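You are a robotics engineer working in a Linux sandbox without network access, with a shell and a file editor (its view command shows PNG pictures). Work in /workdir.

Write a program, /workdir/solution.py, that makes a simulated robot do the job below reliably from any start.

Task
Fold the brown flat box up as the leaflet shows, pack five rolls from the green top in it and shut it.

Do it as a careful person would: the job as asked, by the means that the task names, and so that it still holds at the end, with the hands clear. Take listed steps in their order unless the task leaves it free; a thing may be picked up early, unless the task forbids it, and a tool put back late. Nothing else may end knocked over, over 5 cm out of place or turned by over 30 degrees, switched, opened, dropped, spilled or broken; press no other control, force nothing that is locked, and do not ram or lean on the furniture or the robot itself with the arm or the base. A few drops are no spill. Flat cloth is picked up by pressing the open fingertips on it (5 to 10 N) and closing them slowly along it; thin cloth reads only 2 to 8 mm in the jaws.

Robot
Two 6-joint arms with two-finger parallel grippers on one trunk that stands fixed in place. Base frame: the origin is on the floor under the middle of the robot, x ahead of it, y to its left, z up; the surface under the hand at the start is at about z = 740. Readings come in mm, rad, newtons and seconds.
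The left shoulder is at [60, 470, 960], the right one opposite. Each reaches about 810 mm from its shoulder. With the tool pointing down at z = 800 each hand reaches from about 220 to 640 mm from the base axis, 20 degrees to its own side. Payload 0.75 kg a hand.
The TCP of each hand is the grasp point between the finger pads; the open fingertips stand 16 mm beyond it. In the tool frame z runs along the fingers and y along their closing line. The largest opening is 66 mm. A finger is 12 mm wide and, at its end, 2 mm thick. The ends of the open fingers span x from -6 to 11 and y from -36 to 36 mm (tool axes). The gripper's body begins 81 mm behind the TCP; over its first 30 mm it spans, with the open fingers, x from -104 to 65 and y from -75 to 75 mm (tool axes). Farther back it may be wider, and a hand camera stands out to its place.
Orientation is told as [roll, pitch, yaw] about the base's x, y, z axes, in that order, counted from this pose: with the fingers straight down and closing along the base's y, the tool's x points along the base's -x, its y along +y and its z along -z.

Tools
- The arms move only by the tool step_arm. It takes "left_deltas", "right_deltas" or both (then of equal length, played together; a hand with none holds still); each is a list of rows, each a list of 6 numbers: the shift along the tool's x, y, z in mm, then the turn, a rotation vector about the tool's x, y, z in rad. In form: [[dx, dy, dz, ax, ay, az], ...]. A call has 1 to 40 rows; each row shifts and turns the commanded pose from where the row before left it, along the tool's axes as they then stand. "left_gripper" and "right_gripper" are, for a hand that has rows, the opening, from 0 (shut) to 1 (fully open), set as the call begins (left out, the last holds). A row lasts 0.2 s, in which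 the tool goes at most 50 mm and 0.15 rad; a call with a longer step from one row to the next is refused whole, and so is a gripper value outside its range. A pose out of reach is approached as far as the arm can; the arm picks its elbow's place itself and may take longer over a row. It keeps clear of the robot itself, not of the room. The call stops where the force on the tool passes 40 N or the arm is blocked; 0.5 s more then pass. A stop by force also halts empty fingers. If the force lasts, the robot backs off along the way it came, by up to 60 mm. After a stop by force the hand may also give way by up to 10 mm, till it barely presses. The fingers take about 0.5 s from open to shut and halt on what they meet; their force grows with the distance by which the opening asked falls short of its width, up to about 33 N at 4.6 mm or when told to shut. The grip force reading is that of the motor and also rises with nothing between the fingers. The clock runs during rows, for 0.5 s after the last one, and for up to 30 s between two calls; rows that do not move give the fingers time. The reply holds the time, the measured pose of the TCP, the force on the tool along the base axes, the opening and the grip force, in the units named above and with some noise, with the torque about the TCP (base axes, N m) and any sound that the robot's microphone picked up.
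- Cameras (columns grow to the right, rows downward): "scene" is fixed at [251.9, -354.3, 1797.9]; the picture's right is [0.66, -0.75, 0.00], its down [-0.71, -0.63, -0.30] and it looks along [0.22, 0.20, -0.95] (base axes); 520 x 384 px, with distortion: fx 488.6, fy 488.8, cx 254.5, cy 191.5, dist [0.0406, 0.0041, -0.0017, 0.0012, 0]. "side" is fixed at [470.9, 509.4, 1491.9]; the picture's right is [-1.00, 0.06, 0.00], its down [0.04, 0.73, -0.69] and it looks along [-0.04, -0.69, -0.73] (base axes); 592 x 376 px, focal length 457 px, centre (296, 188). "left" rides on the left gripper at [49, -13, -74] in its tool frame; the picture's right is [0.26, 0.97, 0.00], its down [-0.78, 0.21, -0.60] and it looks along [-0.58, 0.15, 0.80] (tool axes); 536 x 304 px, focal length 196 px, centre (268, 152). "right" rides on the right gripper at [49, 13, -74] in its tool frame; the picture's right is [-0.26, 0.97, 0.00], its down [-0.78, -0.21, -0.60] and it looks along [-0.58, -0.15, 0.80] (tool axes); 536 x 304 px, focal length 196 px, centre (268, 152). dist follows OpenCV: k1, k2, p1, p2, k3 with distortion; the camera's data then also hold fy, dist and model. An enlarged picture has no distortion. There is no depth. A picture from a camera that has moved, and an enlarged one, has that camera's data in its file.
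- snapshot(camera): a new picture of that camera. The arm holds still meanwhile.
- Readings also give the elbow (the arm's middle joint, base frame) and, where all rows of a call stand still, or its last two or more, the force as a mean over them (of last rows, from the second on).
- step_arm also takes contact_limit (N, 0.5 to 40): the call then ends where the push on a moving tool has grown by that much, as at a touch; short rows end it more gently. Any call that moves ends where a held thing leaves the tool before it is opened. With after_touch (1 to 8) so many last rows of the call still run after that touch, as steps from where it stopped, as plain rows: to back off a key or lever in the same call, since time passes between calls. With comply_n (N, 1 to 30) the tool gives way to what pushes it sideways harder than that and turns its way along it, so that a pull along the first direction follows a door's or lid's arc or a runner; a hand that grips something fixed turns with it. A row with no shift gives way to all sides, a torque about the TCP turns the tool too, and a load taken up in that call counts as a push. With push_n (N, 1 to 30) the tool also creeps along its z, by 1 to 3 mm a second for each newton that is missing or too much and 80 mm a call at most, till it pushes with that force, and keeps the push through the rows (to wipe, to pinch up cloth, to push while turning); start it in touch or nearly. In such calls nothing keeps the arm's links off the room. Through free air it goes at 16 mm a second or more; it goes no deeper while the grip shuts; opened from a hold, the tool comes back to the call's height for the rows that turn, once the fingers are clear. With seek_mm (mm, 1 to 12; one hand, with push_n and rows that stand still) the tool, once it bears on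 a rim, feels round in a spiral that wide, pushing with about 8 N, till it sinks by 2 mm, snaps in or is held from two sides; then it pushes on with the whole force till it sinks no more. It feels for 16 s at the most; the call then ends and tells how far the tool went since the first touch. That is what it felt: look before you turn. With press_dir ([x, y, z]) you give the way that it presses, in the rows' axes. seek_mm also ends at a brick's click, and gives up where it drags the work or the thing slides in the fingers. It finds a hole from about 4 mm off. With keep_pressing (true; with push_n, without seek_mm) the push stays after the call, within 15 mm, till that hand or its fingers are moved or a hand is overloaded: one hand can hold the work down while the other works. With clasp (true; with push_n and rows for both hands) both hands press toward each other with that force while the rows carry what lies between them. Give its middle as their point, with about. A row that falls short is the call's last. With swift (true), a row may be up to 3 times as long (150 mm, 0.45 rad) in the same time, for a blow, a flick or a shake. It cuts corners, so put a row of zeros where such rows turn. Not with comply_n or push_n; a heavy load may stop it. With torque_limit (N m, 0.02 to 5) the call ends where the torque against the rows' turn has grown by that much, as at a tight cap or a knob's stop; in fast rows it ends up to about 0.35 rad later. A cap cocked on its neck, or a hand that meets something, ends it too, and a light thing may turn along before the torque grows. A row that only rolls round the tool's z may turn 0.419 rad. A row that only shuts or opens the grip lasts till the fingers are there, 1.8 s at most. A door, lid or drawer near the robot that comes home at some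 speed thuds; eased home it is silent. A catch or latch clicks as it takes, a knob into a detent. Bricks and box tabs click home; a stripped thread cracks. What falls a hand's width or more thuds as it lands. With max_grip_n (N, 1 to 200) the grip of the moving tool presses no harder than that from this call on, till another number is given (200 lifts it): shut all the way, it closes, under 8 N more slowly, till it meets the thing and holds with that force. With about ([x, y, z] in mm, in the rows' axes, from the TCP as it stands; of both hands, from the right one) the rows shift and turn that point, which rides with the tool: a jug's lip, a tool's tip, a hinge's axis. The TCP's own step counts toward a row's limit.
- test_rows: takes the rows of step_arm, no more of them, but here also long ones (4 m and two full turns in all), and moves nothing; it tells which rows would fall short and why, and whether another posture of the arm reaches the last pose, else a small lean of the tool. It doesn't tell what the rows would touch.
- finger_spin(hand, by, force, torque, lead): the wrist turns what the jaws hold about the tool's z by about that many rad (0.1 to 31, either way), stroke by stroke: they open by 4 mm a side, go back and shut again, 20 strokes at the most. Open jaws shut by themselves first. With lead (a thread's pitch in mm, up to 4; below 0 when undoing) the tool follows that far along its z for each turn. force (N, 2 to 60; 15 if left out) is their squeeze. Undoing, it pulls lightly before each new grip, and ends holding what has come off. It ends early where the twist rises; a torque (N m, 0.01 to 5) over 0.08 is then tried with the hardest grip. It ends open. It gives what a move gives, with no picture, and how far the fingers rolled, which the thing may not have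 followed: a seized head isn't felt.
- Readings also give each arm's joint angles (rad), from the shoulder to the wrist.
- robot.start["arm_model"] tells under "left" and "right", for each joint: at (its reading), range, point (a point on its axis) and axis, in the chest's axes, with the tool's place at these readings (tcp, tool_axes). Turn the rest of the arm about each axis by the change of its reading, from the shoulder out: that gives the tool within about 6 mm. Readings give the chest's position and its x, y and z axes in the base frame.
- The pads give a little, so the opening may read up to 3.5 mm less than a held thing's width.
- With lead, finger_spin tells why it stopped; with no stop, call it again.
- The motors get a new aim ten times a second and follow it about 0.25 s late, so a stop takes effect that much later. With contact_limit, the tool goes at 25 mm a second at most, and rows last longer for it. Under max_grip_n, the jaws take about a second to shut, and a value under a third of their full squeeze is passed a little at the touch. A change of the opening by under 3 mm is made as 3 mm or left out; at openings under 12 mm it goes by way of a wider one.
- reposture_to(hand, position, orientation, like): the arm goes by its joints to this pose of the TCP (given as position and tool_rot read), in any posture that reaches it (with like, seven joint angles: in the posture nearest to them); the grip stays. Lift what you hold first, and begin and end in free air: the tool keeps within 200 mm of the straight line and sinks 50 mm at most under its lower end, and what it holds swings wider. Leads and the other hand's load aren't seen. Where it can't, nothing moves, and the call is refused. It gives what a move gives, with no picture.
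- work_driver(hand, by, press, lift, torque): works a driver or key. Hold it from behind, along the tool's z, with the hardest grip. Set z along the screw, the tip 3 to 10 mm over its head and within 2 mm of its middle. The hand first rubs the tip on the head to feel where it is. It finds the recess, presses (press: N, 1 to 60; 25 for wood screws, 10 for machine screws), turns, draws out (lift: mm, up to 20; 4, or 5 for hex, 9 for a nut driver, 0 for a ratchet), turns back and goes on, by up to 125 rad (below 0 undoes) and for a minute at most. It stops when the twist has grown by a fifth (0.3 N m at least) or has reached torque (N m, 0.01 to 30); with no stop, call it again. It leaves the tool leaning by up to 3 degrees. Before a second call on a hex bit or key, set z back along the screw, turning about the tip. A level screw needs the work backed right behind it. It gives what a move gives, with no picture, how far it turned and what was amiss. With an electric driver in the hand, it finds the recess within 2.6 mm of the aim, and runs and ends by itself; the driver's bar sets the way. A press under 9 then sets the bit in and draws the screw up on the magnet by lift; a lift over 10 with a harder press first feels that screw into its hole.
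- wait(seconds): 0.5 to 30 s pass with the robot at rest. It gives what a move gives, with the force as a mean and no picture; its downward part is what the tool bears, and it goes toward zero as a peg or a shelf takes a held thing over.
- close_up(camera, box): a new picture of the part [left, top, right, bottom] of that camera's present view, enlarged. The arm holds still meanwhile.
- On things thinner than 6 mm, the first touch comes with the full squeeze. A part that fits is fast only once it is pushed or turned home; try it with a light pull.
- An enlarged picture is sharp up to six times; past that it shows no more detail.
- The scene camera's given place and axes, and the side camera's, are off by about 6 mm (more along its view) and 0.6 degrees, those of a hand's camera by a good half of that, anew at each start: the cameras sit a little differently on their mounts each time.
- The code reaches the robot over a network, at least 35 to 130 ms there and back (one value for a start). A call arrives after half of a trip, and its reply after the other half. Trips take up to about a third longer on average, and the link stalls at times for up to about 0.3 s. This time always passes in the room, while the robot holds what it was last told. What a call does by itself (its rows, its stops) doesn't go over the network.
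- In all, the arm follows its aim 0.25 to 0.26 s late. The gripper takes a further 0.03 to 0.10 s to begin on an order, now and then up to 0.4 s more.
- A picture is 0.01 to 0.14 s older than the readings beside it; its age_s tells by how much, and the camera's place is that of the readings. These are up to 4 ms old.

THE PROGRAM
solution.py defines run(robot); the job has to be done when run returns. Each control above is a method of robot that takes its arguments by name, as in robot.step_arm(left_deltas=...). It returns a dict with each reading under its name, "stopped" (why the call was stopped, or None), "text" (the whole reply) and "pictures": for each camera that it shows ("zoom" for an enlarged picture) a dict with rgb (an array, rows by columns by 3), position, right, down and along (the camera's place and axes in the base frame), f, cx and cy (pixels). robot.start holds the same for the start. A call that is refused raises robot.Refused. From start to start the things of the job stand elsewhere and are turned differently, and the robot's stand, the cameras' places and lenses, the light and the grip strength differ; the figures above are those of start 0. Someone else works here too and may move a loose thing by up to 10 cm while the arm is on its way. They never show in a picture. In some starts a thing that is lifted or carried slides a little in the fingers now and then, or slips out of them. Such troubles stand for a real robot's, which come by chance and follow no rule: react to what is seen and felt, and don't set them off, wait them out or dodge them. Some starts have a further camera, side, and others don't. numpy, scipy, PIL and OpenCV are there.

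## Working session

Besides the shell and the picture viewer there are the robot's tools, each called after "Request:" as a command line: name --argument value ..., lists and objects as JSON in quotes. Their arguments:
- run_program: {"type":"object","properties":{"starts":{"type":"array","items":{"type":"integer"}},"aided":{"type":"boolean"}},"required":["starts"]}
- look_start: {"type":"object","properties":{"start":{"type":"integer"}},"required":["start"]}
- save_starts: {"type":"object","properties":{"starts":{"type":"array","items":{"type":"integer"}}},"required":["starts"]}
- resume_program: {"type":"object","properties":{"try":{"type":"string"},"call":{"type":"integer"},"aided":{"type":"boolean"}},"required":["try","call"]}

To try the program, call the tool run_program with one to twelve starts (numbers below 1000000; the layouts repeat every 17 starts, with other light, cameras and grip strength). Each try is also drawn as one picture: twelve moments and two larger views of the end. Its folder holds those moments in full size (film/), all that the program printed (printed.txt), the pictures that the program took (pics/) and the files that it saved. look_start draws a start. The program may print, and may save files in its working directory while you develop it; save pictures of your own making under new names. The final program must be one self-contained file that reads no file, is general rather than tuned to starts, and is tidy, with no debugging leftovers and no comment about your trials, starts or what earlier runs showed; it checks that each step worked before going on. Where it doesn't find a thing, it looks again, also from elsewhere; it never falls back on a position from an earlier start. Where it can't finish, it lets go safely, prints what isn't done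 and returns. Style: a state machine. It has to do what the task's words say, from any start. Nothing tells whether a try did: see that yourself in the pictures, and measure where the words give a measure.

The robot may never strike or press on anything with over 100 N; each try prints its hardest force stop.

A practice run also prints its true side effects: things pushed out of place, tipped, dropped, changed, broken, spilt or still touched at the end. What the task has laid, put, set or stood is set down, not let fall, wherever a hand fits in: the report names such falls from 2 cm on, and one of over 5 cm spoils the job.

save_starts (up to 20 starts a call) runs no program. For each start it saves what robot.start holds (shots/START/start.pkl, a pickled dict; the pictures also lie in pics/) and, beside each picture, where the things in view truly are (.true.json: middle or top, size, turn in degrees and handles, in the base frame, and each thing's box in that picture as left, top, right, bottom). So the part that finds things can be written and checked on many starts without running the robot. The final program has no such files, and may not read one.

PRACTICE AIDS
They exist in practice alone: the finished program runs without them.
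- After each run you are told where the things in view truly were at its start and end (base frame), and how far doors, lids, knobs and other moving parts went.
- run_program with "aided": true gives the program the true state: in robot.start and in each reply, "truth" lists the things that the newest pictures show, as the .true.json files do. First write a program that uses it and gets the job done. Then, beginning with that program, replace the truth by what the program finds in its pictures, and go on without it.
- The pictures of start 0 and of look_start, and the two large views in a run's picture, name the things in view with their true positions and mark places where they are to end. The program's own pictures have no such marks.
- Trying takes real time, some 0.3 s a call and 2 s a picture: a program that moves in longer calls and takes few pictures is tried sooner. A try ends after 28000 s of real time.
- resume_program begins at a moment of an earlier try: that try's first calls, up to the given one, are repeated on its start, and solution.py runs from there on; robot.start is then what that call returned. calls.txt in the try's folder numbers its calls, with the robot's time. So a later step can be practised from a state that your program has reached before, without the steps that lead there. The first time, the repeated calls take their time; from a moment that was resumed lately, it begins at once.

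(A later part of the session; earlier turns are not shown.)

View /workdir/tmp/m.png

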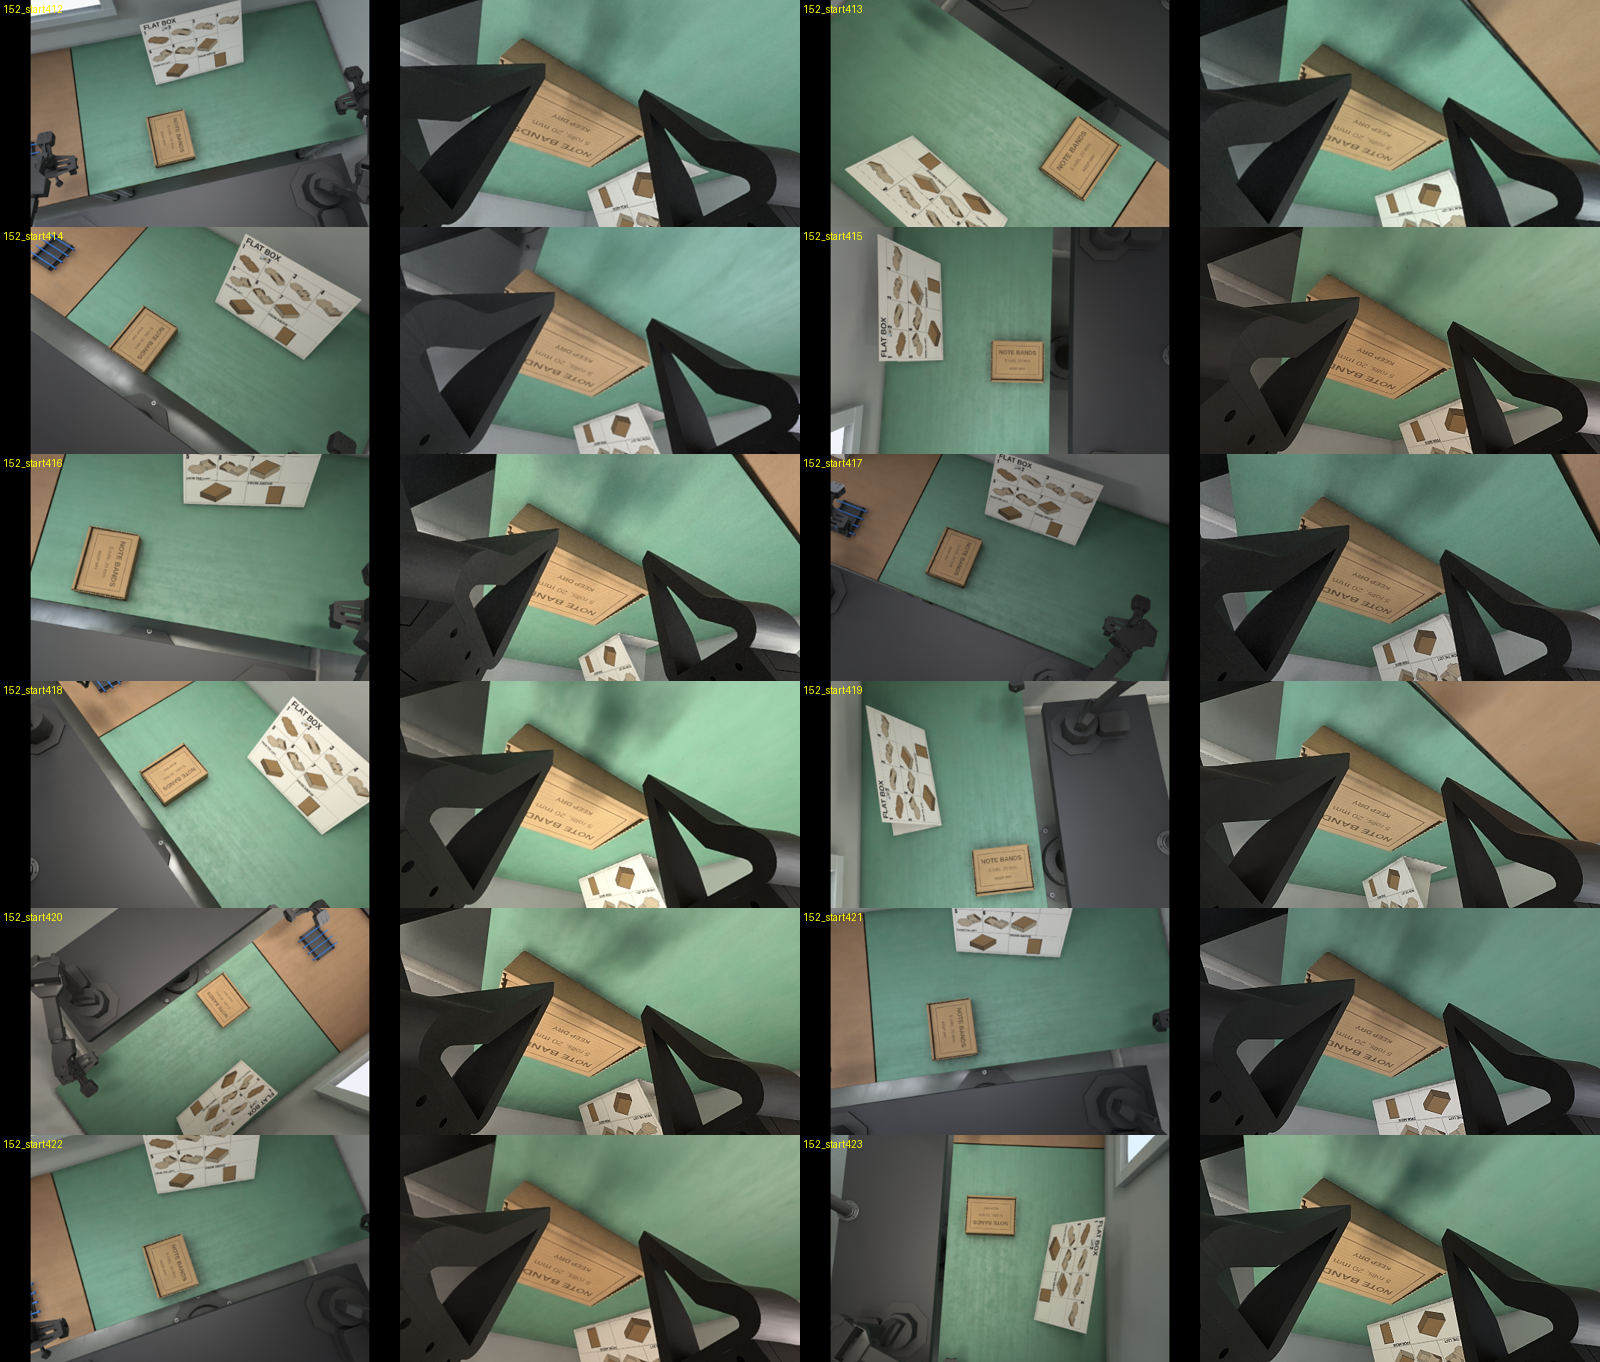

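```bash
cd /workdir && cat seg.sh; grep -n "SETBACK\|^==\|STATE" runs/152_start414/log.txt | head -50; wc runs/152_start414/log.txt
```

```text
#!/bin/bash
# seg.sh RUN START from-call to-call [drop-keys-regex]
awk -v a=$3 -v b=$4 '{n=$1+0} n>=a&&n<=b || (/^!!!|^===/ && last>=a && last<=b) {print} n>0{last=n}' /workdir/runs/$(printf %03d $((10#$1)))_start$2/log.txt | sed -E "s/ (${5:-FBE|NBE})=[-0-9/]+//g; s/^([0-9]+) [0-9]+s /\1 /; s/\[stopped: stopped in row [0-9]+ \([a-z]+ hand\): the (held thing|force)[^]]*\]/[\1]/; s/:[0-9]{4} / /" | cut -c1-${6:-165}
2:=== MARK survey.0 real 0
19:=== MARK clear.16 real 15
29:!!! SETBACK clear the roll is not in the jaws carry:1787 <- shift_roll:1838 <- put_aside:1855 <- clear:1878
34:=== MARK clear.32 real 25
68:=== MARK near_side.72 real 51
145:=== MARK far_side.148 real 114
246:=== MARK lip.247 real 195
250:!!! SETBACK lip the box does not look as expected observe:1331 <- bring:1455 <- lip:1894
256:=== MARK lip.254 real 201
260:!!! SETBACK lip the box does not look as expected observe:1331 <- bring:1455 <- lip:1894
266:=== MARK lip.261 real 207
270:!!! SETBACK lip the box does not look as expected observe:1331 <- bring:1455 <- lip:1894
276:=== MARK lip.268 real 213
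290:=== MARK back_ears.281 real 223
336:=== MARK front_ears.326 real 273
375:=== MARK front_wall.364 real 319
404:!!! SETBACK front_wall the front wall does not stay up front_wall:1921
413:=== MARK front_wall.400 real 372
426:!!! SETBACK front_wall stopped in row 14 (left hand): the force on the tool passed its limit at 40 N (the readings are from after the stop); the commanded pose is now the measured one send:910 <- push:931 <- lift_front:1559 <- front_wall:1920
435:=== MARK front_wall.420 real 401
452:=== MARK lip_over.436 real 425
492:=== MARK lock.475 real 464
523:=== MARK lid_flaps.505 real 493
750:=== MARK to_rolls.731 real 689
762:=== MARK back_wall.742 real 698
783:=== MARK pack.760 real 723
850:=== MARK shut.836 real 785
885:=== MARK check.870 real 843
   900  18389 105901 runs/152_start414/log.txt
```

```bash
cd /workdir && cat src/dev.py; cat src/3_world.py
```

```text
# ================= DEV HOOKS =================
import sys,pickle,base64,zlib,time,traceback,copy
np.set_printoptions(linewidth=200,suppress=True,precision=1)
SHORT={'right side':'near side','left side':'far side','right front ear':'near front ear','left front ear':'far front ear','right back ear':'near back ear','left back ear':'far back ear','front wall':'front','wall top':'rim','inner wall':'inner','back wall':'back','lid':'lid','lid flap':'tuck','right lid wing':'near wing','left lid wing':'far wing'}
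def truth(reply):
    out={}
    for t in reply.get('truth',None) or []:
        n=t['name']
        if n=='brown flat box': out['box']=(*t['centre'],(t['yaw']+360)%360-180,t['tilt'])
        elif 'now' in t and n.startswith('brown'): out[SHORT.get(n[15:],n[15:])]=t['now']
        elif n=='roll': out.setdefault('rolls',[]).append((*t['centre'],t.get('tilt',0)))
    return out
def brief(n): return ''.join(w[0] for w in n.split()).upper() if ' ' in n else n
LOGF=open('log.txt','w'); LOOKF=open('looks.pkl','wb'); MARKS={}; G={}
def log(*a): print(*a,file=LOGF); LOGF.flush()
def where():
    f=sys._getframe(2); names=[]
    while f and len(names)<2:
        n=f.f_code.co_name
        if n not in ('send','push','move','settle','set_width','travel','g','dev_send','look','observe','look_from','dev_see','wrapped','<lambda>','scene_view'): names.append(f'{n}:{f.f_lineno}')
        f=f.f_back
    return names[0]
def tline(tr):
    b=tr.get('box')
    return ' '.join(f'{brief(k)}={v:.0f}' for k,v in sorted(tr.items()) if k not in('box','rolls') and abs(v)>0.6)+(f' box {b[0]:.0f} {b[1]:.0f} {b[3]:.0f}'+(f' UP {b[2]:.0f} {b[4]}' if b[2]>742 or b[4]>1 else '') if b else '')
class Counted:
    def __init__(self,robot,n=0): self._r=robot; self.n=n; self.start=robot.start; self.Refused=robot.Refused; self.last=robot.start; self.picture=None
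    def __getattr__(self,k):
        f=getattr(self._r,k)
        def g(**kw):
            self.n+=1
            r=self.last=f(**kw)
            if 'left_ft_force' in r:
                if r['stopped']: log('   stop;',r['stopped'],'forces before',G.get('F'),'after',r['left_ft_force'],r['right_ft_force'])
                G['F']=r['left_ft_force'],r['right_ft_force']
            if k in('snapshot','close_up'): self.picture=list(r['pictures'].values())[0]
            if k=='step_arm':
                name='left' if 'left_deltas' in kw else 'right'; job=G['job']; hand=getattr(job,name)
                q=joints_for(name,pose_read(r,name),hand.aim); q=hand.q if q is None else q
                B=inverse(job.world.box()); T=B@job.world.tool(name,q); w=r[name+'_width']
                tip=apply(T,TIP); miss=tip-apply(B@hand.goal,TIP); F=B[:3,:3]@np.array(r[name+'_ft_force'])
                f0=lambda v:','.join(f'{x:.0f}' for x in v)
                extra=' '.join(f'[{kk[:60]}: {str(v)[:75]}]' for kk,v in r.items() if (kk not in self.start and kk!='truth' and 'joints allow' not in kk and 'mean force' not in kk and 'stops so far' not in kk and 'stopped in' not in kk) or (kk=='stopped' and v))
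                log(f"{self.n} {r['t']:.0f}s {where()} {name[0].upper()}{len(kw[name+'_deltas'])} tip {f0(tip)} miss {f0(miss)} w{w:.0f} g{r[name+'_grasp_force']:.0f} F{f0(F)} |",tline(truth(r)),extra)
            return r
        return g
_see=World.see
def dev_see(self,view,options=(),reach=12,earlier=()):
    R=G['robot']; tr=truth(R.last); before=dict(x=self.x.copy(),cov=self.cov.copy()); t0=time.time()
    ok=_see(self,view,options,reach,earlier); f=self.folds(); b=tr.get('box')
    p={k:(cv2.imencode('.png',np.ascontiguousarray(v[:,:,::-1]))[1] if k=='rgb' else v) for k,v in R.picture.items()}
    pickle.dump(dict(n=R.n,where=where(),name=view.name,picture=p,hidden=np.packbits(view.hidden),joints=view.joints,mount=getattr(view,'mount',None),options=list(options),reach=reach,earlier=len(earlier),truth=tr,ok=ok,after=self.x.copy(),**before),LOOKF); LOOKF.flush()
    errs=' '.join(f'{brief(k)}={f[k]:.0f}/{tr[k]:.0f}' for k in HINGES if k in tr and (abs(f[k]-tr[k])>3 or (options and k in options[0]))) if tr else ' '.join(f'{brief(k)}={v:.0f}' for k,v in f.items() if abs(v)>0.6)
    log(f"{R.n} SEE {view.name} {where()} {'ok' if ok else 'FAIL'} clash {outline_clash(view,self.box_in(view),panel_frames(f)):.2f} {time.time()-t0:.1f}s box",
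        f'{self.x[0]:.0f} {self.x[1]:.0f} {math.degrees(self.x[2]):.1f}', 'err',vec(self.x[0]-b[0],self.x[1]-b[1],math.degrees(self.x[2])-b[3]) if b else '',errs)
    if OPTS.get('truth')=='1' and tr:
        bad={k:tr[k] for k in HINGES if k in tr and abs(f[k]-tr[k])>5}
        if bad or not ok:
            self.x,self.cov=before['x'],before['cov']
            self.expect({k:tr[k] for k in HINGES if k in tr and (abs(tr[k]-self.fold(k))>2 or k in bad)},1.0)
            if b and not ok and view.name!='scene':
                for i,(v,s) in enumerate(((b[0],3),(b[1],3),(math.radians(b[3]),0.02))): self.reset(i,v,s)
            ok2=_see(self,view,(),reach); log('    truth used',list(bad),ok2); ok=ok2 or bool(b)
    return ok
World.see=dev_see
def snapshot_job(job):
    d={k:v for k,v in job.__dict__.items() if k not in('robot','world','left','right','scene','pinning')}
    hands={h.name:{k:v for k,v in h.__dict__.items() if k not in('robot','world','other')} for h in (job.left,job.right)}
    scene={k:v for k,v in job.scene.__dict__.items() if not(isinstance(v,np.ndarray) and v.size>100)}
    return copy.deepcopy(dict(job=d,hands=hands,world=job.world.__dict__,scene=scene,pinning=job.pinning.name if job.pinning else None))
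def restore_job(m,robot):
    job=Job.__new__(Job); job.__dict__.update(m['job']); job.robot=robot; job.world=World(); job.world.__dict__.update(m['world'])
    if len(job.world.x)==59: k=np.r_[0:23,29:59]; job.world.x=job.world.x[k]; job.world.cov=job.world.cov[np.ix_(k,k)]
    for n,d in m['hands'].items():
        h=Hand.__new__(Hand); h.__dict__.update(d); h.robot,h.world=robot,job.world; h.__dict__.setdefault("taken_at",None); h.__dict__.setdefault("cast",None); setattr(job,n,h)
    job.left.other,job.right.other=job.right,job.left
    job.scene=View.__new__(View); job.scene.__dict__.update(m['scene']); job.pinning=getattr(job,m['pinning']) if m['pinning'] else None
    return job
def fingerprint(r):
    if 'right_position' in r: return np.array([*r['left_position'],*r['right_position'],r['t']])
    p=list(r['pictures'].values())[0]; return np.array([*p['position'],p['f'],p['cx'],p['cy'],p['rgb'].mean()])
def mismatch(m,r):
    if 'right_position' in r: return sum(np.abs(m['hands'][h]['reading'][:3,3]-r[h+'_position']).sum() for h in SHOULDER)
    return np.abs(m['print']-fingerprint(r)).sum()
def mark(label,state=None):
    key=f"{label}.{G['robot'].n}"; MARKS[key]=dict(snapshot_job(G['job']),call=G['robot'].n,state=state or label,print=fingerprint(G['robot'].last))
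    pickle.dump(MARKS,open('marks.pkl','wb')); log('=== MARK',key,f"real {time.time()-G['t0']:.0f}")
class Enough(Exception): pass
def wrap_state(name):
    f=getattr(Job,name)
    def wrapped(self):
        mark(name)
        if name==OPTS.get('stop'): raise Enough()
        try: return f(self)
        except (*TROUBLES,G['robot'].Refused) as e:
            log('!!! SETBACK',name,e,' <- '.join(f'{x.name}:{x.lineno}' for x in traceback.extract_tb(e.__traceback__)[:0:-1]))
            G['setbacks']=G.get('setbacks',0)+1
            if G['setbacks']>int(OPTS.get('setbacks',99)): raise Enough()
            raise
    setattr(Job,name,wrapped)
def shot(name,centre=(0,0,30),half=190):
    job=G['job']; job.scene_view(apply(job.world.box(),[np.array(centre)+half*vec(np.cos(a),np.sin(a),0) for a in np.arange(0,6.28,0.5)]))
    cv2.imwrite(name+'.png',G['robot'].picture['rgb'][:,:,::-1]); log('SHOT',name,tline(truth(G['robot'].last)),np.round(truth(G['robot'].last).get('rolls',[])).tolist())
real_run=run
def run(robot):
    G['t0']=time.time()
    for n in STEPS: wrap_state(n)
    if STATE and robot.start.get("t",1)>0:
        m=min(pickle.loads(zlib.decompress(base64.b64decode(STATE))),key=lambda m:mismatch(m,robot.start)); R=G['robot']=Counted(robot,m['call']); job=restore_job(m,R); state=OPTS.get('state',m['state'])
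    else:
        R=G['robot']=Counted(robot); job=Job(R); state='survey'
    G['job']=job; log('start keys',list(robot.start)[:5])
    try:
        if 'experiment' in globals(): experiment(job)
        else: print('last state',work_through(job,state))
    except Enough: pass
    except Exception: log(traceback.format_exc()[-700:]); print(traceback.format_exc()[-300:])
    shot('end'); log('END real',round(time.time()-G['t0']),'offsets',*(np.degrees(job.world.x[s]) for s in JOINT_OFFSET.values()))
    print('calls',R.n,'setbacks',G.get('setbacks',0)); print(' '*2600)
# ----------------------------------------------------------------------------------------------------------- world

PLACE = slice(0, 3)
FOLDS = slice(3, 17)
SCENE_CAMERA = slice(17, 23)
JOINT_OFFSET = {"left": slice(23, 29), "right": slice(29, 35)}
PLAY = {"left": slice(35, 41), "right": slice(41, 47)}
MOUNT_TURN = {"left": slice(47, 50), "right": slice(50, 53)}
PLAY_SIGMA = vec(0.6, 0.6, 0.6, 0.002, 0.002, 0.002)


def fold_index(name):
    return FOLDS.start + HINGES.index(name)


class World:
    """Kalman estimate of the box's place and folds, of the arms' joint offsets and of the cameras' mounts."""

    def __init__(self):
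        self.x, sigma = np.zeros(53), np.zeros(53)
        sigma[PLACE], sigma[FOLDS], sigma[SCENE_CAMERA] = (30, 30, 0.1), 0.05, (6, 6, 10, 0.01, 0.01, 0.01)
        for hand in SHOULDER:
            sigma[JOINT_OFFSET[hand]] = (0.015, 0.015, 0.02, 0.04, 0.04, 0.04)
            sigma[PLAY[hand]], sigma[MOUNT_TURN[hand]] = PLAY_SIGMA, 0.005
        self.cov = np.diag(sigma ** 2)

    def box(self, x=None):
        return on_table(*(self.x if x is None else x)[PLACE])

    def folds(self, x=None):
        return dict(zip(HINGES, (self.x if x is None else x)[FOLDS]))

    def fold(self, name):
        return self.x[fold_index(name)]

    def reset(self, index, value, sigma):
        self.x[index] = value
        self.cov[index, :] = self.cov[:, index] = 0
        self.cov[index, index] = sigma ** 2

    def expect(self, folds, sigma):
        for name, angle in folds.items():
            self.reset(fold_index(name), angle, sigma)

    def loosen(self, mm, degrees):
        self.cov[PLACE, PLACE] += np.diag(vec(mm, mm, math.radians(degrees)) ** 2)

    def moved_to(self, box):
        self.x[PLACE] = *box[:2, 3], math.radians(bearing(box[:, 0]))
        self.loosen(8, 3)

    def tool(self, hand, q, x=None):
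        return arm_frames(hand, q + (self.x if x is None else x)[JOINT_OFFSET[hand]])[-1]

    def camera(self, view, x=None):
        x = self.x if x is None else x
        if view.name == "scene":
            return view.given @ nudge(x[SCENE_CAMERA])
        return (self.tool(view.name, view.joints, x) @ nudge(x[PLAY[view.name]])
                @ about(TIP, turn(x[MOUNT_TURN[view.name]])) @ view.mount)

    def box_in(self, view, x=None):
        return inverse(self.camera(view, x)) @ self.box(x)

    def fit(self, view, x, reaches, panels):
        """The estimate and its covariance after fitting these panels' outline from x on; None without enough of it."""
        name = view.name
        camera = [SCENE_CAMERA] if name == "scene" else [JOINT_OFFSET[name], PLAY[name], MOUNT_TURN[name]]
        steps, prior = np.diag(np.sqrt(np.diag(self.cov)) * 1e-3), np.linalg.inv(self.cov)
        for reach in reaches:
            placed, frames = self.box_in(view, x), panel_frames(self.folds(x))
            outline = Outline(view, placed, frames, reach, panels)
            if outline.count < 12:
                return None
            misfit, jac = outline.misfit(placed, frames), np.zeros((outline.count, len(x)))
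            for part in [PLACE, FOLDS] + camera:
                for i in np.flatnonzero(steps.diagonal()[part] > (1e-4 if part is FOLDS else 0)) + part.start:
                    y = x + steps[i]
                    moved = (placed, panel_frames(self.folds(y))) if part is FOLDS else (self.box_in(view, y), frames)
                    jac[:, i] = (outline.misfit(*moved) - misfit) / steps[i, i]
            x, info = robust_step(misfit, jac, x, self.x, prior, max(reach / 4, 0.4), 0.5)
        cov = np.linalg.inv(info)
        return x, (cov + cov.T) / 2

    def see(self, view, options=(), reach=12, earlier=()):
        """Takes in a picture of the box and tells whether the model fits it.

        It chooses among the options for unsure folds, with the help of earlier pictures of the box as it stands.
        """
        sights = [(other, other.box) for other in earlier]
        if view.name in PLAY:
            for i, sigma in enumerate(PLAY_SIGMA):
                self.reset(PLAY[view.name].start + i, 0.0, sigma)
        steady = [name for name in PANELS if not options or name not in carried_by(options[0])]
        x = (self.fit(view, self.x, [r for r in (40, 24, 12, 6) if r <= reach], steady) or [self.x])[0]
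        fits = []
        likely = likely_folds([(view, self.box_in(view, x))] + sights, self.folds(x), options) if options else [{}]
        for option in likely:
            supposed, guess = copy.deepcopy(self), x.copy()
            supposed.expect(option, 6.0)
            guess[FOLDS] = np.where([name in option for name in HINGES], supposed.x[FOLDS], x[FOLDS])
            fitted = supposed.fit(view, guess, (8, 4, 2, 1.5), PANELS)
            if fitted:
                seen = view, self.box_in(view, fitted[0]), panel_frames(self.folds(fitted[0]))
                shown, lacking = edge_support(*seen)
                if outline_clash(*seen) < 0.25 and lacking < 0.4 * shown:
                    surprise = np.minimum(((fitted[0] - self.x)[FOLDS] / 15) ** 2, 10).sum()
                    support = sum(likeness(*sight, seen[2]) for sight in [seen[:2]] + sights)
                    fits.append((support - surprise, fitted))
        if not fits:
            return False
        _, fitted = max(fits, key=lambda entry: entry[0])
        self.x, self.cov = fitted
        for name in options[0] if options else ():
            if self.cov[fold_index(name), fold_index(name)] > 9:
                self.expect({name: self.fold(name)}, 3.0)
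        view.pose, view.box = self.camera(view), self.box_in(view)
        return True
```

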